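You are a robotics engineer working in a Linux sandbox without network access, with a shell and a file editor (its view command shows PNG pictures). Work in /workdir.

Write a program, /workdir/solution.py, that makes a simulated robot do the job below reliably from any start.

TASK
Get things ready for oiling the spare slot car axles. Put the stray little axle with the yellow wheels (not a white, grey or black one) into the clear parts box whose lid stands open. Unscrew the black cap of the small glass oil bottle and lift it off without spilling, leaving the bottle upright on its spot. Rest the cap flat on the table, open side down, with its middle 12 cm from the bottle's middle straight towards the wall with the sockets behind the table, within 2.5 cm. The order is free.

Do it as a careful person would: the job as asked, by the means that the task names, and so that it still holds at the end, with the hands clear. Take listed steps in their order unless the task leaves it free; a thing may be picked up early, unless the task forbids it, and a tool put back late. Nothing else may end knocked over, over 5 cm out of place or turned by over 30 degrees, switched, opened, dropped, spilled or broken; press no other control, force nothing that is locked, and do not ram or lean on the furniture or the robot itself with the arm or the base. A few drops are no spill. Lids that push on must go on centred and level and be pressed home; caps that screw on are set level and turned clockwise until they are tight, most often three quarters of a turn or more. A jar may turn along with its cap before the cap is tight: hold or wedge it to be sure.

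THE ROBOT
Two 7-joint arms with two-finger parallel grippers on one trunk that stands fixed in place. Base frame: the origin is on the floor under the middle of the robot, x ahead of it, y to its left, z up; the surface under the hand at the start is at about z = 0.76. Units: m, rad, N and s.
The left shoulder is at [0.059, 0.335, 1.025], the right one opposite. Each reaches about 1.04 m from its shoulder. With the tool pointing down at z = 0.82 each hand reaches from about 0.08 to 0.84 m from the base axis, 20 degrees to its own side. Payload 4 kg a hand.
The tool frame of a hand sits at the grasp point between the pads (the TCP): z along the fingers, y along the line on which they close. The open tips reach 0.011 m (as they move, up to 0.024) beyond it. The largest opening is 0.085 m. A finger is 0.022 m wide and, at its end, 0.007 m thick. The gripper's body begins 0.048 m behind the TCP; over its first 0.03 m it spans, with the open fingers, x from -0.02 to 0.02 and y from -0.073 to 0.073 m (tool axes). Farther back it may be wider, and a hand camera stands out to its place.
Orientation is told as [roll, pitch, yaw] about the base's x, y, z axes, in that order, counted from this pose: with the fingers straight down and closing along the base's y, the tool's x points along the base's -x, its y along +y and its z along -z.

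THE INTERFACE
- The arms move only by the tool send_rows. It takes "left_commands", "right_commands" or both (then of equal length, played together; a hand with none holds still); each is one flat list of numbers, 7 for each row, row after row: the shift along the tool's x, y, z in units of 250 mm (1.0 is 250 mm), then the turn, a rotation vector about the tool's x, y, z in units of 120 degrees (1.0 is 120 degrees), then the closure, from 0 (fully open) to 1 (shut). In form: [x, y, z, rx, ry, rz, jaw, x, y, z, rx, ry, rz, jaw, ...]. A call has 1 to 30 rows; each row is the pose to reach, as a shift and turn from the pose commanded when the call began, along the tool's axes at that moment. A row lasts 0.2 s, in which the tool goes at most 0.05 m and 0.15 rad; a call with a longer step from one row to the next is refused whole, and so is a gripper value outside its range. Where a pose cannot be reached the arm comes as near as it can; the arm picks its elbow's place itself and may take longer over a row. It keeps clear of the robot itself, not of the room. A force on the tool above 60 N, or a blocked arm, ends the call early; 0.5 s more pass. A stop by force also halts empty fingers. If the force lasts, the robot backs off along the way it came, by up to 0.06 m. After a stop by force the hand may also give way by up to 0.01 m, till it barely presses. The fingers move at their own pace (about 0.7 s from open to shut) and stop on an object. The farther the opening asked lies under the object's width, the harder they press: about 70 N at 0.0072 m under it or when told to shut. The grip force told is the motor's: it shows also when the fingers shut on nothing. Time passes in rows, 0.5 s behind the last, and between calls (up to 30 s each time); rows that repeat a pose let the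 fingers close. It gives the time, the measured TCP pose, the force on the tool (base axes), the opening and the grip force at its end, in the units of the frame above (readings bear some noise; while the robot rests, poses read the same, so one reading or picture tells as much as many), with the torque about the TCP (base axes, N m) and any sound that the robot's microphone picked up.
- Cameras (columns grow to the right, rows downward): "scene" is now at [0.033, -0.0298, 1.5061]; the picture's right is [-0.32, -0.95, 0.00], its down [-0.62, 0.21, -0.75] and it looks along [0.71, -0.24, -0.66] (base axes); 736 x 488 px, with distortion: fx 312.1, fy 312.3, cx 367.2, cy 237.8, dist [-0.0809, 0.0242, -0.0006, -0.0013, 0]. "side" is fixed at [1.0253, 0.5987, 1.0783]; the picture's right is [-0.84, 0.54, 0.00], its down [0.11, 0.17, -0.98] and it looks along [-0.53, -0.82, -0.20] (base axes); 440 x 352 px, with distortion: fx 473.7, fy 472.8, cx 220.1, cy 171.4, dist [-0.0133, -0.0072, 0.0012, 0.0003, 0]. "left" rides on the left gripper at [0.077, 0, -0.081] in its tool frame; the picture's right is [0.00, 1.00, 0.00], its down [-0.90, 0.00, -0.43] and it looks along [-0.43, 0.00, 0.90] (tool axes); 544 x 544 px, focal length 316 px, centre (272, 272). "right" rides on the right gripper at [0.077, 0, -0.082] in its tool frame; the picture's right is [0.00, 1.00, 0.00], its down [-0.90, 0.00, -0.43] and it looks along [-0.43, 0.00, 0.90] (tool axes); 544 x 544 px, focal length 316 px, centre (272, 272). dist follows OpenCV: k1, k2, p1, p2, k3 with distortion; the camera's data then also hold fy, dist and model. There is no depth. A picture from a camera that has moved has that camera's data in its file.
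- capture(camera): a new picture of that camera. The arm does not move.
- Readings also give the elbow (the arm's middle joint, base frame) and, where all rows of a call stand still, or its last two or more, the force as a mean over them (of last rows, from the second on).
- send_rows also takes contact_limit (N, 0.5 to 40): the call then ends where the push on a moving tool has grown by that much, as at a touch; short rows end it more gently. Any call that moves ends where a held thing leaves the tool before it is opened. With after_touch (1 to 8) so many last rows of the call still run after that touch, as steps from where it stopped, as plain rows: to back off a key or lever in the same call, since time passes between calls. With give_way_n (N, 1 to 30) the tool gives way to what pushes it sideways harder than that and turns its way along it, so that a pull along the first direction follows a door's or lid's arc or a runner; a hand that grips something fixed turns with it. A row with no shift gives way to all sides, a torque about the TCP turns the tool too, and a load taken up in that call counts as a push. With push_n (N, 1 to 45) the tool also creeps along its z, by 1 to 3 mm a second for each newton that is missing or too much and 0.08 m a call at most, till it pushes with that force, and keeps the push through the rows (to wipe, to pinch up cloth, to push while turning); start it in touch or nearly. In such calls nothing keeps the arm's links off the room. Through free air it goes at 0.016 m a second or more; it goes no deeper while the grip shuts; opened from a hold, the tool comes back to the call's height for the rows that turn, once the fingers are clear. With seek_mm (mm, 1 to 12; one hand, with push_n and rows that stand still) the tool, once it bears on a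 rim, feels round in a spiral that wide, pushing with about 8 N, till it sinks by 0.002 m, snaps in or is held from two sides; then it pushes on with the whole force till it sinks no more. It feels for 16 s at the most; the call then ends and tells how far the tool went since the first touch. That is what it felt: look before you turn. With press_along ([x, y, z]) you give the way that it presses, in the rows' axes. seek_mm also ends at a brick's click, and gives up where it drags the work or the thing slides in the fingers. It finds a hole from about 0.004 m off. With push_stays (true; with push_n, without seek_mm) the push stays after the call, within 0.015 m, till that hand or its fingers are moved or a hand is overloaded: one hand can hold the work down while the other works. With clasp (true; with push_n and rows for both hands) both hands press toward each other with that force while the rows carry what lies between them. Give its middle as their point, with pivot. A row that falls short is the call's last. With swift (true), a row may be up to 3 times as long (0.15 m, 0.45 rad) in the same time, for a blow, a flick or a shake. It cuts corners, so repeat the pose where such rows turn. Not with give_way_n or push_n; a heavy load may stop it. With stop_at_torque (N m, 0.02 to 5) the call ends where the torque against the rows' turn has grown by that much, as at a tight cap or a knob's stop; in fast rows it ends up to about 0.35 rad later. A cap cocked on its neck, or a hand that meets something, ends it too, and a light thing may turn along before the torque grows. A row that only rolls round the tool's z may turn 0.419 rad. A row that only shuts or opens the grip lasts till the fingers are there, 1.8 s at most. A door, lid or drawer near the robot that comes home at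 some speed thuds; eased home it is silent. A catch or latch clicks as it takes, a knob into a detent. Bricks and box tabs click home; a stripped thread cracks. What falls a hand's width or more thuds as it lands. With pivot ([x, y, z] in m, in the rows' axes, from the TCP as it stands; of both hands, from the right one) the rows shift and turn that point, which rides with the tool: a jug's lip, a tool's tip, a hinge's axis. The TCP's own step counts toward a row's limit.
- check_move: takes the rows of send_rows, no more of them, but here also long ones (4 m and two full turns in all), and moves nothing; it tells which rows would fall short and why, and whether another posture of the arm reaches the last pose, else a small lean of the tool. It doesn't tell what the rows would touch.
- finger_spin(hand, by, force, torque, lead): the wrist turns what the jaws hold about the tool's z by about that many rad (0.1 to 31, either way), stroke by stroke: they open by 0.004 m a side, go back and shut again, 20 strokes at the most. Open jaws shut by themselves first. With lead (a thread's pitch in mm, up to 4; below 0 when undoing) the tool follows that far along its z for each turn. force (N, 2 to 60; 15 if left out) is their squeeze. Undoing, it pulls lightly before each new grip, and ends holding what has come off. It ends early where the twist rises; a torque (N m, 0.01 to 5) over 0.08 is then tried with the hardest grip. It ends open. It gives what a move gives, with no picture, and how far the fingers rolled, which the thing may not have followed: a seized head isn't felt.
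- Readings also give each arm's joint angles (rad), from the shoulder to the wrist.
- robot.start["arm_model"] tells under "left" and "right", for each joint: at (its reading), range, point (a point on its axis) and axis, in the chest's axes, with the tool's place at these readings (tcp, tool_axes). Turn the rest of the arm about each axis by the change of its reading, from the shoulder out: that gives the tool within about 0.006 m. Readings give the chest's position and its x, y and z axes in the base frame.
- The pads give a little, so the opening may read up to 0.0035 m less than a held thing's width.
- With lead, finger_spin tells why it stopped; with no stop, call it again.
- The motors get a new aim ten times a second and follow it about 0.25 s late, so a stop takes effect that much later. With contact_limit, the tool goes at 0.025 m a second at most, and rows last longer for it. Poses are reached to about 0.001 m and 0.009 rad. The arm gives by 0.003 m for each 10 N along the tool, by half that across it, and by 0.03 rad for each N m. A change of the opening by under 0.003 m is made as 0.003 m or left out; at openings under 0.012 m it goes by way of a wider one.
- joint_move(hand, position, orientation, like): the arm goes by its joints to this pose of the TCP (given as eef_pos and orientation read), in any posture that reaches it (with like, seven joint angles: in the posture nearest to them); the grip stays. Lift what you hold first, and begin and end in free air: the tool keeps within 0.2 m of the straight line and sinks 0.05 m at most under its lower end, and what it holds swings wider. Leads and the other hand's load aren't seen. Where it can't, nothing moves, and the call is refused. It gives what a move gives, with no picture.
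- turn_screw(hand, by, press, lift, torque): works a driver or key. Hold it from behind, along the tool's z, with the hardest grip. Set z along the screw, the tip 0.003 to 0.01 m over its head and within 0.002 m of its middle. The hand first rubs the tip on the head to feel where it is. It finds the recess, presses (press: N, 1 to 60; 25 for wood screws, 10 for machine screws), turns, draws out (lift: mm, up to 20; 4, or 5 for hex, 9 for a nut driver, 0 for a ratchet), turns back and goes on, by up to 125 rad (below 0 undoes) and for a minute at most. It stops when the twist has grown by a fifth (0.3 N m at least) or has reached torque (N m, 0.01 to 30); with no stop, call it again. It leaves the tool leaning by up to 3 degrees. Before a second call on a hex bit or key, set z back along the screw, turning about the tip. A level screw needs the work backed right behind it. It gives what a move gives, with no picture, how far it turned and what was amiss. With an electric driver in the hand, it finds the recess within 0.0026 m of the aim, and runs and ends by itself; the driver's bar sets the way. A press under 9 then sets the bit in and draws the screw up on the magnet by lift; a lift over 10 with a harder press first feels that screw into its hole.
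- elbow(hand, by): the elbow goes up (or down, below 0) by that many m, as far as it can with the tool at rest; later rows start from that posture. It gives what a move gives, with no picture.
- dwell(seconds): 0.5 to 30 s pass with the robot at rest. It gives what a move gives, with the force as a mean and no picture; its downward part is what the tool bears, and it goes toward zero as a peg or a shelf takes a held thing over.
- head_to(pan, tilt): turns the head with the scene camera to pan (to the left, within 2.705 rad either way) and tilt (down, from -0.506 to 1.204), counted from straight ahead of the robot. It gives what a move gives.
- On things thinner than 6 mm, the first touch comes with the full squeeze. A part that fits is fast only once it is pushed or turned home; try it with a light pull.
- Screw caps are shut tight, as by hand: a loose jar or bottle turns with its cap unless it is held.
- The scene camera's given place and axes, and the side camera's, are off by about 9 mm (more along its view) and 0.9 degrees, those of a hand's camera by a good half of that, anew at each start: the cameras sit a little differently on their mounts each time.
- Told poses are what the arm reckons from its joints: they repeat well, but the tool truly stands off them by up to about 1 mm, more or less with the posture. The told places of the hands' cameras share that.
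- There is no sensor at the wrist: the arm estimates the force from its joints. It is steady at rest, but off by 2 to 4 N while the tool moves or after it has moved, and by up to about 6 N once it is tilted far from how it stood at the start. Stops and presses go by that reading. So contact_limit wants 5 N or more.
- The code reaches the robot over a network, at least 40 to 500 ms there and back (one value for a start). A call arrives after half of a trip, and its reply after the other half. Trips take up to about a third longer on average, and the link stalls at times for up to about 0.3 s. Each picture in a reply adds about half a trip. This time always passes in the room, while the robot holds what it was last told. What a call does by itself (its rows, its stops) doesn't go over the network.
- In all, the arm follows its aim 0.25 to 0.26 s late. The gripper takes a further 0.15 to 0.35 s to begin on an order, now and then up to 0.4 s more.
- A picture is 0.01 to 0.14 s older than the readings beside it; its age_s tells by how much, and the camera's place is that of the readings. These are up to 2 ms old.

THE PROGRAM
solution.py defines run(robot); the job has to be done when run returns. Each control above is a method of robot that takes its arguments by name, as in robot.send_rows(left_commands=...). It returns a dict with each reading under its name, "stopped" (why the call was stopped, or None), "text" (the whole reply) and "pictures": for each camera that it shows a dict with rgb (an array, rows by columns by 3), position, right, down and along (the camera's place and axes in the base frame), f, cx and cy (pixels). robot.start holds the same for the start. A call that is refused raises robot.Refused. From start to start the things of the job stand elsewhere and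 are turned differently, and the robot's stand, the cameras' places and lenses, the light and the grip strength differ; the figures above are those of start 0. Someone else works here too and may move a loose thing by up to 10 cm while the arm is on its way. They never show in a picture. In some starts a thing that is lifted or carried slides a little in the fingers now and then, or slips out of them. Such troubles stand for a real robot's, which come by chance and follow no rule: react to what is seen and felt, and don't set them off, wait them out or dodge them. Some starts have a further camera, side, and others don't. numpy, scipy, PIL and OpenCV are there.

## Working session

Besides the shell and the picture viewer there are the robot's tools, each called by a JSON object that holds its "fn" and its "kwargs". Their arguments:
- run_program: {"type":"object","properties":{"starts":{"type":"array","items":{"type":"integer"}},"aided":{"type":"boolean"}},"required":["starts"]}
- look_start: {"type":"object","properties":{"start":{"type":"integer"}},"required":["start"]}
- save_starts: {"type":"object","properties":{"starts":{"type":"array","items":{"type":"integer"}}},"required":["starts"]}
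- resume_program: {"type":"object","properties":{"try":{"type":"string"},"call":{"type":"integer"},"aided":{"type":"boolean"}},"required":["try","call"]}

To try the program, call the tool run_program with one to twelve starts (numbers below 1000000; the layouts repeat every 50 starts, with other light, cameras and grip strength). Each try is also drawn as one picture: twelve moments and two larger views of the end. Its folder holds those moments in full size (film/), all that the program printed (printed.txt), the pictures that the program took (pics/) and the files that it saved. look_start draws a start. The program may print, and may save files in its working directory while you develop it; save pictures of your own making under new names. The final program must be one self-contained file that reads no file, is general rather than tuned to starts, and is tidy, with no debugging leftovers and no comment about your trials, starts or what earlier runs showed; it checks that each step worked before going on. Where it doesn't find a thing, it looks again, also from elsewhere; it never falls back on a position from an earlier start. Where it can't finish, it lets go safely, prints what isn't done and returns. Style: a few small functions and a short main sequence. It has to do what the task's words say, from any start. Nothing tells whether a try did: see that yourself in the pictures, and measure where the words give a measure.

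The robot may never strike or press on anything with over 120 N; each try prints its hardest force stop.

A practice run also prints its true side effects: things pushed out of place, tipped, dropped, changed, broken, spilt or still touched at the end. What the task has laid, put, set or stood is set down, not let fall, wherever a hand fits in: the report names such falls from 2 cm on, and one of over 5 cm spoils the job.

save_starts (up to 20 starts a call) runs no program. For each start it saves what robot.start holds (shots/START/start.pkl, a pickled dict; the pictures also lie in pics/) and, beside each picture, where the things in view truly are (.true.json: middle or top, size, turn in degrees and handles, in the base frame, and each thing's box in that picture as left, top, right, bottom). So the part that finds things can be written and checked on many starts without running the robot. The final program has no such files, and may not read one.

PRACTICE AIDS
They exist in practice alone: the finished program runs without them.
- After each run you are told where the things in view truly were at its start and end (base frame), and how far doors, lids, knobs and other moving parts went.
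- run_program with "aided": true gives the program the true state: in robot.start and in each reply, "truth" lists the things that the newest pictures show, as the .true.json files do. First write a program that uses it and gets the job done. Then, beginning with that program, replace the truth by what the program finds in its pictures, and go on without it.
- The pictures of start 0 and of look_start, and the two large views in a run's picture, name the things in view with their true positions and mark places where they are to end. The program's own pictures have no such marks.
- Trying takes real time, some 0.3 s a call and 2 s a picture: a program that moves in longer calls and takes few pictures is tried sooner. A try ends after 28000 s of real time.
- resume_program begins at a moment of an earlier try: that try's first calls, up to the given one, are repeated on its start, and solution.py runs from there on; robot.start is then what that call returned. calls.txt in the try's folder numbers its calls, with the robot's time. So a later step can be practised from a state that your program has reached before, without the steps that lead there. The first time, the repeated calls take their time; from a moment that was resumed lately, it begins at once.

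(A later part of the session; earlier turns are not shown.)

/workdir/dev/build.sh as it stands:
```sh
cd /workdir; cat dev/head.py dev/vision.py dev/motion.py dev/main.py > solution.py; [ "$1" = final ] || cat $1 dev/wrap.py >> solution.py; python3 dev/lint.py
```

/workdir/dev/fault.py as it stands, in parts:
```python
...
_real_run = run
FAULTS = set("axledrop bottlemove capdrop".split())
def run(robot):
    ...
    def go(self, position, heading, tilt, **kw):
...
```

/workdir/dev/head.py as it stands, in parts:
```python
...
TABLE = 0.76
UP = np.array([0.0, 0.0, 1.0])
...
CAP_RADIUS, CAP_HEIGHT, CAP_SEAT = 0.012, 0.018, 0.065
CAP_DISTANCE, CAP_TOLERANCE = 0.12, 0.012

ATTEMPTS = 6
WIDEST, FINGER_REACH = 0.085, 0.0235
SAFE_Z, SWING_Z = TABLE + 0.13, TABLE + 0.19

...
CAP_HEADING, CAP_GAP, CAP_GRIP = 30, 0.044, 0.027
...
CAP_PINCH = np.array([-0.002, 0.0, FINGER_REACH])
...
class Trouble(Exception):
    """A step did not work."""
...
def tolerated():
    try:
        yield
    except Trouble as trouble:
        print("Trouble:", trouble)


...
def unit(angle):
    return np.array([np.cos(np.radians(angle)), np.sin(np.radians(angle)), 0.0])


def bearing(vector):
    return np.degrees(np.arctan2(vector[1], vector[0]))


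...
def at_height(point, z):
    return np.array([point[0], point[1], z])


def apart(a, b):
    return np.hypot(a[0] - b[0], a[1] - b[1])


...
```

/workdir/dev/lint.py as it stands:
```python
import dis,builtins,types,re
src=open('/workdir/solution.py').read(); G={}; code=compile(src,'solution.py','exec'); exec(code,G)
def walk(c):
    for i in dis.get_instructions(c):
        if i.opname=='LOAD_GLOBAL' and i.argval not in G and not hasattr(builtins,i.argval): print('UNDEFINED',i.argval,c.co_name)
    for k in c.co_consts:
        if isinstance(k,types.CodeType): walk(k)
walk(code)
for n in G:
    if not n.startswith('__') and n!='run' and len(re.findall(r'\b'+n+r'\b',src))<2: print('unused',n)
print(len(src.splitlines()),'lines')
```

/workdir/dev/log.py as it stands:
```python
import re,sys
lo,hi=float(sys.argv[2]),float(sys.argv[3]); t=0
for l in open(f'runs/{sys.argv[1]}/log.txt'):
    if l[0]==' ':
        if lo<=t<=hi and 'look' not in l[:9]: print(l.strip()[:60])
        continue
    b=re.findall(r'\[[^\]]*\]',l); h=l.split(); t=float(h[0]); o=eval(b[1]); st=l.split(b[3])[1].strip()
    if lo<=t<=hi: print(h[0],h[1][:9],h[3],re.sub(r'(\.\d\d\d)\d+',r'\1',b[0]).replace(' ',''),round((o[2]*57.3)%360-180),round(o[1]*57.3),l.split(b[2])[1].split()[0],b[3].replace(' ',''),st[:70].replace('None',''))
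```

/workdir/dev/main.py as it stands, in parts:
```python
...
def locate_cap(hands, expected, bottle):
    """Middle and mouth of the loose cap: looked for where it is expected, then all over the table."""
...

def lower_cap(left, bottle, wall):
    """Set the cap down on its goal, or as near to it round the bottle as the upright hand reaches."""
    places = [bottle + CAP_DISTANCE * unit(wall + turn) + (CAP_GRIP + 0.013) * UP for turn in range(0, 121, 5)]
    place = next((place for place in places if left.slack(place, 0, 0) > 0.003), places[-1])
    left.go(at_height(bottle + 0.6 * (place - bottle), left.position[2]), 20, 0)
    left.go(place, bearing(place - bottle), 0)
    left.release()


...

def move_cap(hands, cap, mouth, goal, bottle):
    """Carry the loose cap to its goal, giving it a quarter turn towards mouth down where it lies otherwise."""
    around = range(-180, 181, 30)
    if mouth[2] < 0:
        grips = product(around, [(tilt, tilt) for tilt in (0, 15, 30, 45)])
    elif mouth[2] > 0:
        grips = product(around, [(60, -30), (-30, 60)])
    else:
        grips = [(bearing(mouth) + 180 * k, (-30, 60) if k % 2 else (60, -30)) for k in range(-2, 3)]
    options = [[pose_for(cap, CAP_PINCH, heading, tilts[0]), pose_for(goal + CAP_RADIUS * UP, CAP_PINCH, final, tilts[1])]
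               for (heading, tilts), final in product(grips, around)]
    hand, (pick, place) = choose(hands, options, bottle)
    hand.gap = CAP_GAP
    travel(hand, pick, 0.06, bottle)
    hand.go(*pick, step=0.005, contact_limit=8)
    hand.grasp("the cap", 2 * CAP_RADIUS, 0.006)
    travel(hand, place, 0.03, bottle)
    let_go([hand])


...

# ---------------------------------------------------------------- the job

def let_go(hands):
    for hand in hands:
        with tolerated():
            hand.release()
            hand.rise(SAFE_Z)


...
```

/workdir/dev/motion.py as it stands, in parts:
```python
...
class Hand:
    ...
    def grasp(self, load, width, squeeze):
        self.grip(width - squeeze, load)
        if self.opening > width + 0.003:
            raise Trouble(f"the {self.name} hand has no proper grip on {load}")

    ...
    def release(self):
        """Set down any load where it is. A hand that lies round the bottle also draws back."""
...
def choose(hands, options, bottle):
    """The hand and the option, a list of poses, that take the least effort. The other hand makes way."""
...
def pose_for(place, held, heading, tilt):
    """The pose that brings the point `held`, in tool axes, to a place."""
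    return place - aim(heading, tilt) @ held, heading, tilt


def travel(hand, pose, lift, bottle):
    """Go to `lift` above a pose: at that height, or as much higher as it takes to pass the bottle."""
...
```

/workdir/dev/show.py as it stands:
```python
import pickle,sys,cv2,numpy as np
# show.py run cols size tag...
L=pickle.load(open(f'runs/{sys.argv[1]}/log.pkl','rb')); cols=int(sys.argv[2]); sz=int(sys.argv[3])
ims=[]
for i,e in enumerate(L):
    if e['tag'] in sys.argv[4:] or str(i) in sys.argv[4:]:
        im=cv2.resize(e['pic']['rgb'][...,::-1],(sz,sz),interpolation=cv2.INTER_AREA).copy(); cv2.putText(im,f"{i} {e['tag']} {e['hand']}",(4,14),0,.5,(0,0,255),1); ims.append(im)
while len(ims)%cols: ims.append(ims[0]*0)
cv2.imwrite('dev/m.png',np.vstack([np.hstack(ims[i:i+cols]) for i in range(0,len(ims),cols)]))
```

{"fn": "run_program", "kwargs": {"starts": [23,25,27,29], "aided": true}}

```text
start 23: the program ran to its end; ended at 297 s after 135 calls; force stops 0; side effects: axle oil was pushed out of place; picture: runs/022_start23/film.png
truly, at the start (base frame, m): front axle middle [0.589, 0.074, 0.764], turned 59.0 degrees; parts box middle [0.779, -0.003, 0.77], turned -90.0 degrees; axle oil bottle middle [0.49, 0.08, 0.8], turned -90.0 degrees; lid middle [0.49, 0.08, 0.834], turned -90.0 degrees; work table front strip top [0.525, 0.0, 0.76], turned -90.0 degrees; throttle plunger middle [0.772, 0.27, 0.81], slid to -0.0 (shut 0.0, open 0.013); speed controller middle [0.78, 0.27, 0.779], turned -90.0 degrees; motor magnet middle [0.756, -0.033, 0.765], turned -143.0 degrees; motor magnet middle [0.754, -0.023, 0.765], turned -106.0 degrees; slot car middle [0.73, 0.505, 0.778], turned 90.0 degrees; motor armature middle [0.766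, -0.045, 0.774], turned -152.0 degrees; motor armature middle [0.76, -0.047, 0.765], turned -165.0 degrees; motor magnet middle [0.766, -0.03, 0.772], turned -96.0 degrees; motor armature middle [0.764, -0.055, 0.765], turned 165.0 degrees; slot car tyre middle [0.758, 0.005, 0.771], turned -75.0 degrees; slot car tyre middle [0.759, -0.006, 0.767], turned -83.0 degrees
truly, at the end (base frame, m): front axle middle [0.794, 0.034, 0.777], turned 85.0 degrees; parts box middle [0.779, -0.003, 0.77], turned -90.0 degrees; axle oil bottle middle [0.523, 0.175, 0.8], turned -91.0 degrees; lid middle [0.643, 0.175, 0.769], turned -30.0 degrees; work table front strip top [0.525, 0.0, 0.76], turned -90.0 degrees; slot car middle [0.73, 0.505, 0.778], turned 90.0 degrees; parts brush middle [0.73, -0.51, 0.768], turned -82.0 degrees; slot car middle [0.775, 0.495, 0.778], turned 90.0 degrees; pit board middle [0.775, 0.5, 0.764], turned -90.0 degrees; pliers middle [0.792, -0.5, 0.768], turned -96.0 degrees; slot car middle [0.82, 0.508, 0.777], turned 90.0 degrees; throttle plunger middle [0.772, 0.27, 0.81], slid to -0.0 (shut 0.0, open 0.013); sponge middle [0.75, -0.69, 0.776]; scorched armature middle [0.749, -0.268, 0.768], turned -98.0 degrees; rear wheelset middle [0.788, -0.305, 0.769], turned -115.0 degrees; speed controller middle [0.78, 0.27, 0.779], turned -90.0 degrees
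truly, parts that move: throttle plunger slides from 0 (shut) to 13 (open) mm: -0 at the start, -0 to -0 on the way, -0 at the end; purple car rear wheels turns from 0 (shut) to 360 (open) degrees: 0 at the start, 0 to 0 on the way, 0 at the end; green car rear wheels turns from 0 (shut) to 360 (open) degrees: 0 at the start, 0 to 0 on the way, 0 at the end
> dropping the axle in row 1 of 7
Trouble: the axle is not in the left hand
> bottle moved to [0.523 0.175 0.76 ]
Trouble: the bottle is not to be seen
> dropping the cap [0.6099 0.1762 0.8785] -56 54
Trouble: the cap is not in the left hand
Trouble: the cap is not to be seen
Done: axle in the box
Done: bottle open and upright on its spot
Done: cap at rest behind the bottle

start 25: the program ran to its end; ended at 425 s after 206 calls; force stops 0; side effects: axle oil was pushed out of place; picture: runs/022_start25/film.png
truly, at the start (base frame, m): front axle middle [0.605, -0.292, 0.764], turned 132.0 degrees; parts box middle [0.879, -0.053, 0.77], turned -90.0 degrees; axle oil bottle middle [0.59, 0.03, 0.8], turned -90.0 degrees; lid middle [0.59, 0.03, 0.834], turned -90.0 degrees; work table front strip top [0.625, -0.05, 0.76], turned -90.0 degrees
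truly, at the end (base frame, m): front axle middle [0.894, -0.018, 0.776], turned -91.0 degrees; parts box middle [0.879, -0.053, 0.77], turned -90.0 degrees; axle oil bottle middle [0.61, -0.064, 0.8], turned -90.0 degrees; lid middle [0.729, -0.063, 0.769], turned 11.0 degrees; work table front strip top [0.625, -0.05, 0.76], turned -90.0 degrees; slot car middle [0.83, 0.455, 0.778], turned 90.0 degrees; parts brush middle [0.83, -0.56, 0.768], turned -82.0 degrees; slot car middle [0.875, 0.445, 0.778], turned 90.0 degrees; green car rear wheels middle [0.875, 0.425, 0.774], turned to 0.0 degrees (shut 0.0, open 360.0); pit board middle [0.875, 0.45, 0.764], turned -90.0 degrees; pliers middle [0.892, -0.55, 0.768], turned -96.0 degrees; rear wheelset middle [0.888, -0.355, 0.769], turned -115.0 degrees; slot car middle [0.92, 0.458, 0.777], turned 90.0 degrees; split tyre middle [0.855, -0.285, 0.767], turned -90.0 degrees; white car rear wheels middle [0.92, 0.438, 0.774], turned to 0.0 degrees (shut 0.0, open 360.0); parts tray middle [0.875, -0.32, 0.767], turned -90.0 degrees
truly, parts that move: throttle plunger slides from 0 (shut) to 13 (open) mm: -0 at the start, -0 to -0 on the way, -0 at the end; green car rear wheels turns from 0 (shut) to 360 (open) degrees: 0 at the start, 0 to 0 on the way, 0 at the end; white car rear wheels turns from 0 (shut) to 360 (open) degrees: 0 at the start, 0 to 0 on the way, 0 at the end
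> dropping the axle in row 0 of 11
Trouble: the axle is not in the right hand
> bottle moved to [ 0.608 -0.063  0.76 ]
Trouble: the bottle is not to be seen
Trouble: the left hand did not arrive (out of reach)
Trouble: the cap is not to be seen
Trouble: the right hand did not arrive (out of reach)
Trouble: the cap is not to be seen
Done: axle in the box
Done: bottle open and upright on its spot
Done: cap at rest behind the bottle

start 27: the program ran to its end; ended at 349 s after 150 calls; force stops 0; side effects: axle oil was pushed out of place; picture: runs/022_start27/film.png
truly, at the start (base frame, m): front axle middle [0.547, -0.329, 0.764], turned 125.0 degrees; parts box middle [0.779, -0.003, 0.77], turned -90.0 degrees; axle oil bottle middle [0.49, 0.08, 0.8], turned -90.0 degrees; lid middle [0.49, 0.08, 0.834], turned -90.0 degrees; work table front strip top [0.525, 0.0, 0.76], turned -90.0 degrees; throttle plunger middle [0.772, 0.27, 0.81], slid to -0.0 (shut 0.0, open 0.013); box divider middle [0.764, 0.037, 0.771], turned -90.0 degrees; speed controller middle [0.78, 0.27, 0.779], turned -90.0 degrees; motor end bell middle [0.767, 0.031, 0.773], turned -87.0 degrees; motor bulkhead middle [0.766, 0.031, 0.765], turned -3.0 degrees; slot car tyre middle [0.758, 0.005, 0.771], turned -75.0 degrees; motor bulkhead middle [0.766, 0.02, 0.766], turned -6.0 degrees; box divider middle [0.766, 0.012, 0.771], turned -90.0 degrees; front axle middle [0.786, 0.03, 0.776], turned -83.0 degrees; rear axle middle [0.792, 0.041, 0.773], turned -103.0 degrees; slot car tyre middle [0.759, -0.006, 0.767], turned -83.0 degrees
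truly, at the end (base frame, m): front axle middle [0.794, 0.033, 0.776], turned -93.0 degrees; parts box middle [0.779, -0.003, 0.77], turned -90.0 degrees; axle oil bottle middle [0.426, 0.031, 0.8], turned -90.0 degrees; lid middle [0.546, 0.03, 0.769], turned -75.0 degrees; work table front strip top [0.525, 0.0, 0.76], turned -90.0 degrees; slot car middle [0.73, 0.505, 0.778], turned 90.0 degrees; parts brush middle [0.73, -0.51, 0.768], turned -82.0 degrees; slot car middle [0.775, 0.495, 0.778], turned 90.0 degrees; pit board middle [0.775, 0.5, 0.764], turned -90.0 degrees; pliers middle [0.792, -0.5, 0.768], turned -96.0 degrees; slot car middle [0.82, 0.508, 0.777], turned 90.0 degrees; throttle plunger middle [0.772, 0.27, 0.81], slid to -0.0 (shut 0.0, open 0.013); sponge middle [0.75, -0.69, 0.776]; scorched armature middle [0.749, -0.268, 0.768], turned -98.0 degrees; rear wheelset middle [0.788, -0.305, 0.769], turned -115.0 degrees; speed controller middle [0.78, 0.27, 0.779], turned -90.0 degrees
truly, parts that move: throttle plunger slides from 0 (shut) to 13 (open) mm: -0 at the start, -0 to -0 on the way, -0 at the end
> dropping the axle in row 0 of 13
Trouble: the axle is not in the right hand
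> bottle moved to [0.425 0.03  0.76 ]
Trouble: the bottle is not to be seen
Trouble: the bottle is not to be seen
> dropping the cap [0.514  0.0291 0.879 ] -51 41
Trouble: the cap is not in the left hand
Trouble: the cap is not to be seen
Done: axle in the box
Done: bottle open and upright on its spot
Done: cap at rest behind the bottle

start 29: the program ran to its end; ended at 339 s after 164 calls; force stops 0; side effects: axle oil was pushed out of place; picture: runs/022_start29/film.png
truly, at the start (base frame, m): front axle middle [0.62, -0.226, 0.764], turned -59.0 degrees; parts box middle [0.879, -0.003, 0.77], turned -90.0 degrees; axle oil bottle middle [0.59, 0.08, 0.8], turned -90.0 degrees; lid middle [0.59, 0.08, 0.834], turned -90.0 degrees; work table front strip top [0.625, 0.0, 0.76], turned -90.0 degrees; scorched armature middle [0.849, -0.268, 0.768], turned -98.0 degrees; split tyre middle [0.855, -0.235, 0.767], turned -90.0 degrees
truly, at the end (base frame, m): front axle middle [0.894, 0.033, 0.777], turned -93.0 degrees; parts box middle [0.879, -0.003, 0.77], turned -90.0 degrees; axle oil bottle middle [0.633, 0.123, 0.8], turned -89.0 degrees; lid middle [0.742, 0.137, 0.772], turned 138.0 degrees; work table front strip top [0.625, 0.0, 0.76], turned -90.0 degrees; slot car middle [0.83, 0.505, 0.778], turned 90.0 degrees; parts brush middle [0.83, -0.51, 0.768], turned -82.0 degrees; slot car middle [0.875, 0.495, 0.778], turned 90.0 degrees; pit board middle [0.875, 0.5, 0.764], turned -90.0 degrees; pliers middle [0.892, -0.5, 0.768], turned -96.0 degrees; sponge middle [0.85, -0.69, 0.776]; throttle plunger middle [0.872, 0.27, 0.81], slid to -0.0 (shut 0.0, open 0.013); slot car middle [0.92, 0.508, 0.777], turned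 90.0 degrees; scorched armature middle [0.849, -0.268, 0.768], turned -98.0 degrees; rear wheelset middle [0.888, -0.305, 0.769], turned -115.0 degrees; speed controller middle [0.88, 0.27, 0.779], turned -90.0 degrees
truly, parts that move: throttle plunger slides from 0 (shut) to 13 (open) mm: -0 at the start, -0 to -0 on the way, -0 at the end
> dropping the axle in row 0 of 11
Trouble: the axle is not in the right hand
> bottle moved to [0.633 0.123 0.76 ]
Trouble: the bottle is no longer where it was
> dropping the cap [0.7012 0.1235 0.8789] 0 41
Trouble: the cap is not in the left hand
Trouble: the cap is not to be seen
Trouble: the left hand did not arrive (out of reach)
Trouble: neither hand can get there
Trouble: neither hand can get there
Trouble: neither hand can get there
Trouble: neither hand can get there
Trouble: neither hand can get there
Trouble: the cap could not be put right
Done: axle in the box
Done: bottle open and upright on its spot
Not done: cap at rest behind the bottle
```

```bash
cd /workdir && python3 dev/log.py 022_start29 222 300 | cut -c1-90 | grep -v "rise\|grip" | tail -36; echo; python3 dev/log.py 022_start25 150 425 | cut -c1-90 | grep  "unscrew\|lower\|travel\|move_cap\|set_down" | tail -42
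```

```text
224.1 unscrew l [0.631,0.121,0.860] 160 0 0.0235 [0.6,0.9,0.5,1.1,-0.4,1.2,-2.9] it has co
lid [0.632, 0.121, 0.843] -139.0 [0.024, 0.024, 0.018]
225.6 unscrew l [0.632,0.121,0.878] 160 0 0.0235 [0.6,0.9,0.5,1.1,-0.4,1.2,-2.9] 
lid [0.633, 0.122, 0.861] -139.0 [0.024, 0.024, 0.018]
231.2 lower_cap l [0.701,0.123,0.878] 0 41 0.0235 [0.7,0.7,0.4,1.7,0.6,0.1,-1.1] 
lid [0.712, 0.123, 0.865] 67.0 [0.024, 0.024, 0.018]
232.7 lower_cap l [0.701,0.123,0.878] 0 41 0.0293 [0.7,0.7,0.4,1.7,0.6,0.1,-1.1] 
lid [0.691, 0.131, 0.769] 60.0 [0.024, 0.024, 0.018]
234.9 lower_cap l [0.704,0.123,0.877] 20 0 0.0185 [0.3,1.1,-0.1,0.7,0.1,1.4,-0.7] 
237.3 set_down r [0.630,0.116,0.787] 75 73 0.0308 [0.2,1.2,-0.1,1.5,1.2,-1.0,-0.3] stopped
242.4 release r [0.613,0.051,0.807] 74 74 0.0851 [0.1,1.2,-0.1,1.7,1.3,-1.1,-0.3] 
246.7 visit r [0.450,-0.181,0.949] 74 74 0.0851 [-0.3,0.7,0.1,2.2,1.8,-1.4,-0.2] 
253.9 swing r [0.56,-0.479,0.959] 0 15 0.0851 [-0.5,0.4,-0.2,1.6,-0.0,0.8,0.3] 
255.4 travel l [0.752,0.123,0.835] 10 10 0.0444 [0.3,1.1,-0.1,0.7,0.2,1.2,-0.6] 
258.2 travel l [0.752,0.124,0.835] -50 10 0.0444 [0.1,1.1,-0.4,0.7,0.3,1.2,0.5] 
262.7 visit l [0.5,0.149,0.979] 0 10 0.0851 [0.3,0.4,-0.2,1.7,0.2,1.0,-0.6] 
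265.2 travel l [0.691,0.130,0.894] 30 0 0.044 [0.3,1.0,-0.0,0.7,0.0,1.4,-0.8] 
266.5 travel l [0.693,0.132,0.835] 30 0 0.044 [0.3,1.0,-0.0,0.8,0.0,1.3,-0.8] 
269.4 travel l [0.691,0.131,0.834] -30 0 0.044 [0.2,1.1,-0.2,0.8,0.2,1.3,0.1] 
274.9 travel l [0.690,0.150,0.862] -90 60 0.044 [-0.5,1.4,-1.2,1.0,0.1,1.1,1.6] 
275.9 travel l [0.690,0.150,0.841] -90 60 0.044 [-0.5,1.5,-1.2,1.0,0.2,1.1,1.6] 
279.1 move_cap l [0.690,0.150,0.782] -91 60 0.044 [-0.5,1.6,-1.2,1.0,0.2,1.0,1.7] 
lid [0.69, 0.131, 0.848] 60.0 [0.024, 0.024, 0.018]
286.5 travel l [0.721,0.143,0.861] 3 13 0.0231 [0.4,0.9,0.2,1.1,-0.1,1.0,-0.3] 
lid [0.725, 0.143, 0.837] 143.0 [0.024, 0.024, 0.018]
289.3 travel l [0.735,0.140,0.860] 47 -8 0.0231 [0.2,1.4,0.2,0.0,-0.3,1.8,-1.1] 
lid [0.732, 0.136, 0.837] 170.0 [0.024, 0.024, 0.018]
293.1 set_down l [0.735,0.141,0.817] 47 -8 0.0231 [0.3,1.3,0.3,0.3,-0.4,1.6,-1.0] 
lid [0.732, 0.137, 0.794] 170.0 [0.024, 0.024, 0.018]
295.6 set_down l [0.736,0.140,0.797] 47 -8 0.0231 [0.3,1.3,0.3,0.3,-0.4,1.6,-1.0] stopped 
lid [0.732, 0.136, 0.774] 170.0 [0.024, 0.024, 0.018]
lid [0.74, 0.139, 0.772] 137.0 [0.024, 0.024, 0.018]
lid [0.742, 0.137, 0.772] 138.0 [0.024, 0.024, 0.018]

202.4 unscrew l [0.610,-0.062,0.890] 30 0 0.0444 [0.6,1.0,-0.1,0.6,0.0,1.5,-1.2] 
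204.0 unscrew l [0.610,-0.062,0.851] 30 0 0.0444 [0.6,1.1,-0.1,0.7,0.1,1.3,-1.2] 
226.2 unscrew l [0.610,-0.063,0.86] 130 0 0.0235 [0.7,1.1,0.3,0.7,-0.3,1.4,-2.8] it has co
227.6 unscrew l [0.610,-0.063,0.878] 130 0 0.0235 [0.7,1.1,0.3,0.7,-0.3,1.4,-2.8] 
229.4 lower_cap l [0.615,-0.057,0.878] 110 9 0.0235 [0.7,1.3,0.3,0.0,-0.2,1.9,-2.5] 
231.3 set_down l [0.615,-0.057,0.867] 110 9 0.0235 [0.7,1.3,0.3,0.2,-0.2,1.8,-2.5] stopped
235.1 set_down r [0.608,-0.069,0.788] 75 74 0.0308 [-0.1,1.2,-0.0,1.7,1.5,-1.2,-0.3] stopp
266.1 travel r [0.732,-0.062,0.837] 50 10 0.044 [0.3,1.1,-0.3,0.7,0.2,1.2,0.5] 
268.9 travel r [0.729,-0.062,0.834] -10 10 0.044 [0.4,1.1,0.0,0.7,0.1,1.2,-0.6] 
281.5 travel l [0.649,0.048,0.834] -10 0 0.0444 [0.4,1.0,-0.2,0.9,0.2,1.2,-0.4] 
284.3 travel l [0.649,0.049,0.834] -70 0 0.0444 [0.3,1.0,-0.4,0.9,0.4,1.3,0.6] 
295.5 travel r [0.626,0.050,0.902] 0 60 0.044 [1.5,1.1,1.1,1.8,-0.4,0.0,-0.8] 
296.8 travel r [0.629,0.049,0.842] 0 60 0.044 [1.5,1.2,1.0,1.8,-0.4,-0.1,-0.8] 
300.2 move_cap r [0.628,0.05,0.782] 0 60 0.044 [1.5,1.3,1.0,1.7,-0.5,-0.1,-0.9] 
308.8 travel r [0.730,-0.074,0.840] -90 -30 0.0231 [0.3,1.2,0.6,0.8,-1.1,1.4,-1.4] 
309.8 travel r [0.729,-0.076,0.821] -90 -30 0.0231 [0.3,1.2,0.6,0.8,-1.1,1.4,-1.3] 
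313.0 set_down r [0.730,-0.075,0.792] -90 -30 0.0231 [0.3,1.2,0.6,0.8,-1.1,1.3,-1.3] stopp
317.9 travel r [0.727,-0.074,0.881] -70 -24 0.044 [0.2,1.4,0.8,0.1,-1.2,1.8,-1.5] 
336.2 travel r [0.729,-0.064,0.896] 50 10 0.0444 [0.2,1.1,-0.4,0.7,0.3,1.3,0.4] 
337.5 travel r [0.729,-0.064,0.834] 50 10 0.0444 [0.2,1.1,-0.4,0.8,0.3,1.2,0.4] 
340.2 travel r [0.729,-0.064,0.834] -10 10 0.0444 [0.4,1.1,-0.1,0.7,0.2,1.2,-0.7] 
350.1 travel l [0.732,-0.042,0.843] -95 59 0.0436 [-0.0,1.5,-1.2,0.5,0.2,1.2,1.5] 
353.3 move_cap l [0.731,-0.044,0.784] -96 60 0.0436 [-0.0,1.6,-1.2,0.5,0.2,1.2,1.6] 
360.5 travel l [0.730,-0.046,0.821] -3 15 0.0235 [0.6,1.2,0.1,0.6,0.0,1.1,-0.5] 
362.1 travel l [0.729,-0.045,0.821] 9 9 0.0235 [0.6,1.4,0.2,0.0,-0.1,1.6,-0.7] 
364.9 set_down l [0.728,-0.047,0.796] 9 9 0.0235 [0.6,1.4,0.2,0.2,-0.1,1.5,-0.7] stopped i
375.6 travel r [0.73,-0.062,0.835] 50 10 0.0444 [0.2,1.1,-0.4,0.7,0.3,1.2,0.4] 
378.4 travel r [0.730,-0.062,0.834] -10 10 0.0444 [0.4,1.1,-0.1,0.7,0.2,1.2,-0.7] 
393.4 travel r [0.747,-0.047,0.894] 50 20 0.044 [0.2,1.0,-0.4,0.8,0.2,1.0,0.4] 
394.6 travel r [0.746,-0.045,0.835] 50 20 0.044 [0.2,1.1,-0.4,0.9,0.3,0.9,0.4] 
397.3 travel r [0.747,-0.046,0.834] -10 20 0.044 [0.5,1.0,0.0,0.9,0.2,0.9,-0.8] 
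401.2 travel r [0.745,-0.048,0.851] 30 15 0.044 [0.3,1.0,-0.3,0.8,0.2,1.0,0.0] 
404.4 move_cap r [0.745,-0.048,0.792] 30 15 0.044 [0.3,1.1,-0.2,0.9,0.2,0.9,0.0] 
408.8 travel r [0.725,-0.064,0.824] 30 15 0.0235 [0.3,1.0,-0.2,1.0,0.2,0.9,0.0] 
412.2 set_down r [0.726,-0.064,0.792] 30 15 0.0231 [0.3,1.0,-0.2,1.0,0.2,0.8,0.0] stopped 
416.9 travel r [0.729,-0.063,0.835] 50 10 0.0444 [0.2,1.1,-0.3,0.8,0.2,1.2,0.4] 
419.8 travel r [0.730,-0.061,0.834] -10 10 0.0444 [0.4,1.1,-0.0,0.7,0.1,1.2,-0.6] 
```

```bash
cd /workdir && python3 - <<'E'
s=open('dev/main.py').read()
a=s.index('def move_cap('); b=s.index('# ---------------------------------------------------------------- the job')
s=s[:a]+'''def cap_grips(mouth):
    """Headings to pick the cap up with, each with the tilts before and after, that bring its mouth down or nearer it."""
    if mouth[2] < 0:
        return product(ALL_ROUND, [(tilt, tilt) for tilt in (0, 15, 30, 45)])
    if mouth[2] > 0:
        return product(ALL_ROUND, [(60, -30), (-30, 60)])
    return [(bearing(mouth) + 180 * k, (-30, 60) if k % 2 else (60, -30)) for k in range(-2, 3)]


def move_cap(hands, cap, mouth, places, bottle):
    """Carry the loose cap to the handiest of some places, with a quarter turn unless its mouth is down. Gives that place."""
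    options = [[pose_for(cap, CAP_PINCH, heading, tilts[0]), pose_for(place + CAP_RADIUS * UP, CAP_PINCH, final, tilts[1])]
               for (heading, tilts), final, place in product(cap_grips(mouth), ALL_ROUND, places)]
    hand, (pick, put) = choose(hands, options, bottle)
    hand.gap = CAP_GAP
    travel(hand, pick, 0.06, bottle)
    hand.go(*pick, step=0.005, contact_limit=8)
    hand.grasp("the cap", 2 * CAP_RADIUS, 0.006)
    travel(hand, put, 0.03, bottle)
    hand.release()
    return at_height(hand.position + hand.axes @ CAP_PINCH, TABLE)


def settle_cap(hands, bottle, wall):
    """Check the cap, and put it right until it rests on its goal with its mouth down."""
    goal, *turning_places = (cap_place(bottle, wall + turn) for turn in (0, 70, -70))
    expected = goal
    for _ in range(ATTEMPTS):
        cap, mouth = locate_cap(hands, expected, bottle)
        if mouth[2] < 0 and apart(cap, goal) < CAP_TOLERANCE:
            return
        with tolerated():
            expected = move_cap(hands, cap, mouth, [goal] if mouth[2] < 0 else turning_places, bottle)
        let_go(hands)
    raise Trouble("the cap could not be put right")


'''+s[b:]
s=s.replace('''def lower_cap(''','''def cap_place(bottle, direction):
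    return bottle + CAP_DISTANCE * unit(direction)


def lower_cap(''').replace('[bottle + CAP_DISTANCE * unit(wall + turn) + (CAP','[cap_place(bottle, wall + turn) + (CAP')
open('dev/main.py','w').write(s)
s=open('dev/head.py').read()
s=s.replace('ATTEMPTS = 6\n','ATTEMPTS = 6\nALL_ROUND = range(-180, 181, 30)\n')
open('dev/head.py','w').write(s)
E
sed -i 's/"axledrop bottlemove capdrop"/"boxmove bottlemove capdrop"/' dev/fault.py; sh dev/build.sh dev/fault.py
```

```text
unused time
837 lines
```

{"fn": "run_program", "kwargs": {"starts": [29,30,39,125], "aided": true}}

```text
start 29: the program ran to its end; ended at 335 s after 171 calls; force stops 0; side effects: axle oil was pushed out of place; axle oil/cap was dropped, not set down; picture: runs/023_start29/film.png
truly, at the start (base frame, m): front axle middle [0.62, -0.226, 0.764], turned -59.0 degrees; parts box middle [0.879, -0.003, 0.77], turned -90.0 degrees; axle oil bottle middle [0.59, 0.08, 0.8], turned -90.0 degrees; lid middle [0.59, 0.08, 0.834], turned -90.0 degrees; work table front strip top [0.625, 0.0, 0.76], turned -90.0 degrees; scorched armature middle [0.849, -0.268, 0.768], turned -98.0 degrees; split tyre middle [0.855, -0.235, 0.767], turned -90.0 degrees
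truly, at the end (base frame, m): front axle middle [0.893, 0.031, 0.777], turned -85.0 degrees; parts box middle [0.879, -0.003, 0.77], turned -90.0 degrees; axle oil bottle middle [0.644, 0.08, 0.8], turned -90.0 degrees; lid middle [0.696, 0.11, 0.772], turned 39.0 degrees; work table front strip top [0.625, 0.0, 0.76], turned -90.0 degrees; slot car middle [0.83, 0.505, 0.778], turned 90.0 degrees; parts brush middle [0.83, -0.51, 0.768], turned -82.0 degrees; slot car middle [0.875, 0.495, 0.778], turned 90.0 degrees; pit board middle [0.875, 0.5, 0.764], turned -90.0 degrees; pliers middle [0.892, -0.5, 0.768], turned -96.0 degrees; sponge middle [0.85, -0.69, 0.776]; slot car middle [0.92, 0.508, 0.777], turned 90.0 degrees; throttle plunger middle [0.872, 0.27, 0.81], slid to -0.0 (shut 0.0, open 0.013); scorched armature middle [0.849, -0.268, 0.768], turned -98.0 degrees; rear wheelset middle [0.888, -0.305, 0.769], turned -115.0 degrees; speed controller middle [0.88, 0.27, 0.779], turned -90.0 degrees
truly, parts that move: throttle plunger slides from 0 (shut) to 13 (open) mm: -0 at the start, -0 to -0 on the way, -0 at the end
> box believed off by [-0.021  0.035  0.   ] -11
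> bottle moved to [0.645 0.081 0.76 ]
Trouble: the bottle is no longer where it was
> dropping the cap [0.6985 0.1076 0.879 ] -49 43
Trouble: the cap is not in the left hand
Trouble: the cap is not to be seen
Trouble: neither hand can get there
Trouble: the cap is not to be seen
Trouble: neither hand can get there
Trouble: the cap is not to be seen
Trouble: neither hand can get there
Trouble: the cap is not to be seen
Trouble: neither hand can get there
Trouble: the cap is not to be seen
Trouble: neither hand can get there
Trouble: the cap is not to be seen
Trouble: neither hand can get there
Trouble: the cap could not be put right
Done: axle in the box
Done: bottle open and upright on its spot
Not done: cap at rest behind the bottle

start 30: the program ran to its end; ended at 453 s after 173 calls; force stops 0; side effects: axle oil was pushed out of place; picture: runs/023_start30/film.png
truly, at the start (base frame, m): front axle middle [0.528, -0.031, 0.764], turned -99.0 degrees; parts box middle [0.829, -0.003, 0.77], turned -90.0 degrees; axle oil bottle middle [0.54, 0.08, 0.8], turned -90.0 degrees; lid middle [0.54, 0.08, 0.834], turned -90.0 degrees; work table front strip top [0.575, 0.0, 0.76], turned -90.0 degrees; throttle plunger middle [0.822, 0.27, 0.81], slid to -0.0 (shut 0.0, open 0.013); speed controller middle [0.83, 0.27, 0.779], turned -90.0 degrees
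truly, at the end (base frame, m): front axle middle [0.844, 0.034, 0.777], turned -92.0 degrees; parts box middle [0.829, -0.003, 0.77], turned -90.0 degrees; axle oil bottle middle [0.565, 0.156, 0.8], turned -89.0 degrees; lid middle [0.606, 0.269, 0.772], turned 2.0 degrees; work table front strip top [0.575, 0.0, 0.76], turned -90.0 degrees; slot car middle [0.78, 0.505, 0.778], turned 90.0 degrees; parts brush middle [0.78, -0.51, 0.768], turned -82.0 degrees; slot car middle [0.825, 0.495, 0.778], turned 90.0 degrees; pit board middle [0.825, 0.5, 0.764], turned -90.0 degrees; pliers middle [0.842, -0.5, 0.768], turned -96.0 degrees; slot car middle [0.87, 0.508, 0.777], turned 90.0 degrees; sponge middle [0.8, -0.69, 0.776]; throttle plunger middle [0.822, 0.27, 0.81], slid to -0.0 (shut 0.0, open 0.013); rear wheelset middle [0.838, -0.305, 0.769], turned -115.0 degrees; speed controller middle [0.83, 0.27, 0.779], turned -90.0 degrees; parts tray middle [0.825, -0.27, 0.767], turned -90.0 degrees
truly, parts that move: throttle plunger slides from 0 (shut) to 13 (open) mm: -0 at the start, -0 to -0 on the way, -0 at the end
> box believed off by [-0.02  -0.059  0.   ] -11
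> bottle moved to [0.565 0.155 0.76 ]
Trouble: the bottle is not to be seen
> dropping the cap [0.6657 0.156  0.8788] -47 45
Trouble: the cap is not in the left hand
Trouble: the cap is not to be seen
Trouble: neither hand can get there
Trouble: the cap could not be put right
Done: axle in the box
Done: bottle open and upright on its spot
Not done: cap at rest behind the bottle

start 39: the program ran to its end; ended at 454 s after 202 calls; force stops 0; side effects: axle oil was pushed out of place; axle oil/cap was dropped, not set down; picture: runs/023_start39/film.png
truly, at the start (base frame, m): front axle middle [0.716, -0.005, 0.764], turned 179.0 degrees; parts box middle [0.879, -0.003, 0.77], turned -90.0 degrees; axle oil bottle middle [0.59, 0.08, 0.8], turned -90.0 degrees; lid middle [0.59, 0.08, 0.834], turned -90.0 degrees; work table front strip top [0.625, 0.0, 0.76], turned -90.0 degrees; throttle plunger middle [0.872, 0.27, 0.81], slid to -0.0 (shut 0.0, open 0.013)
truly, at the end (base frame, m): parts box middle [0.879, -0.004, 0.77], turned -90.0 degrees; axle oil bottle middle [0.607, 0.158, 0.8], turned -91.0 degrees; lid middle [0.726, 0.158, 0.769], turned 141.0 degrees; work table front strip top [0.625, 0.0, 0.76], turned -90.0 degrees; slot car middle [0.83, 0.505, 0.778], turned 90.0 degrees; parts brush middle [0.83, -0.51, 0.768], turned -82.0 degrees; slot car middle [0.875, 0.495, 0.778], turned 90.0 degrees; pit board middle [0.875, 0.5, 0.764], turned -90.0 degrees; pliers middle [0.892, -0.5, 0.768], turned -96.0 degrees; sponge middle [0.85, -0.69, 0.776]; slot car middle [0.92, 0.508, 0.777], turned 90.0 degrees; throttle plunger middle [0.872, 0.27, 0.81], slid to -0.0 (shut 0.0, open 0.013); scorched armature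 middle [0.849, -0.268, 0.768], turned -98.0 degrees; rear wheelset middle [0.888, -0.305, 0.769], turned -115.0 degrees; speed controller middle [0.88, 0.27, 0.779], turned -90.0 degrees; parts tray middle [0.875, -0.27, 0.767], turned -90.0 degrees
truly, parts that move: throttle plunger slides from 0 (shut) to 13 (open) mm: -0 at the start, -0 to -0 on the way, -0 at the end; parts box lid turns from 0 (shut) to 172 (open) degrees: 172 at the start, 172 to 172 on the way, 172 at the end; parts box latch turns from 0 (shut) to 110 (open) degrees: 13 at the start, 13 to 13 on the way, 13 at the end; purple car rear wheels turns from 0 (shut) to 360 (open) degrees: 0 at the start, 0 to 0 on the way, 0 at the end; green car rear wheels turns from 0 (shut) to 360 (open) degrees: 0 at the start, 0 to 0 on the way, 0 at the end
Trouble: neither hand can get there
> box believed off by [0.052 0.071 0.   ] 5
Trouble: the open box is not to be seen
Trouble: neither hand can get there
> bottle moved to [0.606 0.158 0.76 ]
Trouble: the bottle is not to be seen
> dropping the cap [0.7055 0.1586 0.879 ] -61 64
Trouble: the cap is not in the left hand
Trouble: the cap is not to be seen
Done: axle in the box
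Done: bottle open and upright on its spot
Done: cap at rest behind the bottle

start 125: the program ran to its end; ended at 274 s after 128 calls; force stops 0; side effects: axle oil/cap on the floor; axle oil was pushed out of place; axle oil/cap was dropped, not set down; picture: runs/023_start125/film.png
truly, at the start (base frame, m): front axle middle [0.605, -0.292, 0.764], turned 132.0 degrees; parts box middle [0.879, -0.053, 0.77], turned -90.0 degrees; axle oil bottle middle [0.59, 0.03, 0.8], turned -90.0 degrees; lid middle [0.59, 0.03, 0.834], turned -90.0 degrees; work table front strip top [0.625, -0.05, 0.76], turned -90.0 degrees
truly, at the end (base frame, m): front axle middle [0.893, -0.022, 0.776], turned 103.0 degrees; parts box middle [0.879, -0.053, 0.77], turned -90.0 degrees; axle oil bottle middle [0.523, 0.068, 0.8], turned -90.0 degrees; lid middle [0.436, 0.194, 0.009], turned 84.0 degrees; work table front strip top [0.625, -0.05, 0.76], turned -90.0 degrees; slot car middle [0.83, 0.455, 0.778], turned 90.0 degrees; parts brush middle [0.83, -0.56, 0.768], turned -82.0 degrees; slot car middle [0.875, 0.445, 0.778], turned 90.0 degrees; pit board middle [0.875, 0.45, 0.764], turned -90.0 degrees; pliers middle [0.892, -0.55, 0.768], turned -96.0 degrees; rear wheelset middle [0.888, -0.355, 0.769], turned -115.0 degrees; split tyre middle [0.855, -0.285, 0.767], turned -90.0 degrees; slot car middle [0.92, 0.458, 0.777], turned 90.0 degrees; parts tray middle [0.875, -0.32, 0.767], turned -90.0 degrees; motor armature middle [0.896, -0.312, 0.768], turned -70.0 degrees; sponge middle [0.85, -0.74, 0.776]
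truly, parts that move: throttle plunger slides from 0 (shut) to 13 (open) mm: -0 at the start, -0 to -0 on the way, -0 at the end
> box believed off by [0.025 0.039 0.   ] -13
> bottle moved to [0.521 0.07  0.76 ]
Trouble: the bottle is not to be seen
> dropping the cap [0.5822 0.0687 0.8781] -49 61
Trouble: the cap is not in the left hand
Trouble: the cap is not to be seen
Trouble: neither hand can get there
Trouble: the cap is not to be seen
Trouble: the cap is not to be seen
Trouble: the cap is nowhere on the table
Done: axle in the box
Done: bottle open and upright on its spot
Not done: cap at rest behind the bottle
```

```bash
cd /workdir && python3 dev/log.py 023_start30 200 453 | cut -c1-48 | grep  "^lid\|move_cap\|set_down" | tail -42; echo;  python3 dev/log.py 023_start39 290 453 | cut -c1-48 | grep  "^lid\|move_cap\|set_down" | tail -22; python3 dev/show.py 023_start30 5 300 locate_cap
```

```text
lid [0.565, 0.155, 0.843] -119.0 [0.024, 0.024, 
lid [0.564, 0.156, 0.861] -119.0 [0.024, 0.024, 
lid [0.617, 0.161, 0.862] 129.0 [0.024, 0.024, 0
lid [0.674, 0.147, 0.866] 21.0 [0.024, 0.024, 0.
lid [0.649, 0.177, 0.772] 54.0 [0.024, 0.024, 0.
lid [0.651, 0.176, 0.769] 65.0 [0.024, 0.024, 0.
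229.6 set_down r [0.563,0.149,0.787] 75 74 0.030
281.5 move_cap l [0.650,0.195,0.781] -91 60 0.04
lid [0.651, 0.176, 0.809] 64.0 [0.024, 0.024, 0.
lid [0.606, 0.269, 0.801] 151.0 [0.024, 0.024, 0
295.4 set_down l [0.612,0.280,0.791] 60 -30 0.02
lid [0.606, 0.269, 0.772] 151.0 [0.024, 0.024, 0
lid [0.608, 0.268, 0.772] 150.0 [0.024, 0.024, 0
316.1 move_cap l [0.614,0.279,0.791] 60 -30 0.04
lid [0.608, 0.268, 0.795] 148.0 [0.024, 0.024, 0
lid [0.606, 0.267, 0.802] 75.0 [0.024, 0.024, 0.
329.9 set_down l [0.606,0.287,0.783] -90 60 0.02
lid [0.606, 0.267, 0.769] 75.0 [0.024, 0.024, 0.
351.2 move_cap l [0.604,0.287,0.782] -90 60 0.04
lid [0.605, 0.268, 0.808] 74.0 [0.024, 0.024, 0.
lid [0.607, 0.268, 0.802] 149.0 [0.024, 0.024, 0
365.2 set_down l [0.613,0.28,0.791] 60 -30 0.023
lid [0.607, 0.268, 0.772] 149.0 [0.024, 0.024, 0
lid [0.611, 0.266, 0.772] -30.0 [0.024, 0.024, 0
386.1 move_cap l [0.617,0.277,0.790] 60 -30 0.04
lid [0.611, 0.265, 0.797] -26.0 [0.024, 0.024, 0
lid [0.606, 0.269, 0.801] 104.0 [0.024, 0.024, 0
399.2 set_down l [0.606,0.288,0.782] -90 60 0.02
lid [0.607, 0.269, 0.769] 105.0 [0.024, 0.024, 0
422.1 move_cap l [0.613,0.280,0.788] 60 -30 0.04
lid [0.606, 0.269, 0.796] 105.0 [0.024, 0.024, 0
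lid [0.607, 0.269, 0.801] 0.0 [0.024, 0.024, 0.0
435.7 set_down l [0.607,0.288,0.785] -90 60 0.02
lid [0.607, 0.269, 0.772] 1.0 [0.024, 0.024, 0.0

lid [0.649, 0.27, 0.772] 150.0 [0.024, 0.024, 0.
lid [0.644, 0.272, 0.772] 150.0 [0.024, 0.024, 0
339.4 move_cap l [0.649,0.285,0.791] 60 -30 0.04
lid [0.643, 0.274, 0.797] 149.0 [0.024, 0.024, 0
lid [0.648, 0.271, 0.801] 39.0 [0.024, 0.024, 0.
351.4 set_down l [0.638,0.287,0.782] -60 60 0.02
lid [0.648, 0.271, 0.769] 39.0 [0.024, 0.024, 0.
371.2 move_cap l [0.653,0.283,0.788] 60 -30 0.04
lid [0.648, 0.272, 0.796] 39.0 [0.024, 0.024, 0.
lid [0.648, 0.271, 0.802] -150.0 [0.024, 0.024, 
383.2 set_down l [0.638,0.287,0.785] -59 60 0.02
lid [0.648, 0.271, 0.772] -150.0 [0.024, 0.024, 
400.2 move_cap l [0.653,0.260,0.790] -60 -30 0.0
lid [0.648, 0.271, 0.798] -153.0 [0.024, 0.024, 
lid [0.647, 0.272, 0.803] 140.0 [0.024, 0.024, 0
410.6 set_down l [0.638,0.288,0.781] -59 60 0.02
lid [0.648, 0.272, 0.769] 141.0 [0.024, 0.024, 0
428.6 move_cap l [0.650,0.271,0.792] 0 0 0.0444 
lid [0.648, 0.271, 0.803] 141.0 [0.024, 0.024, 0
lid [0.726, 0.158, 0.803] 141.0 [0.024, 0.024, 0
437.8 set_down l [0.728,0.158,0.792] 0 0 0.0236 
lid [0.726, 0.158, 0.769] 141.0 [0.024, 0.024, 0
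```

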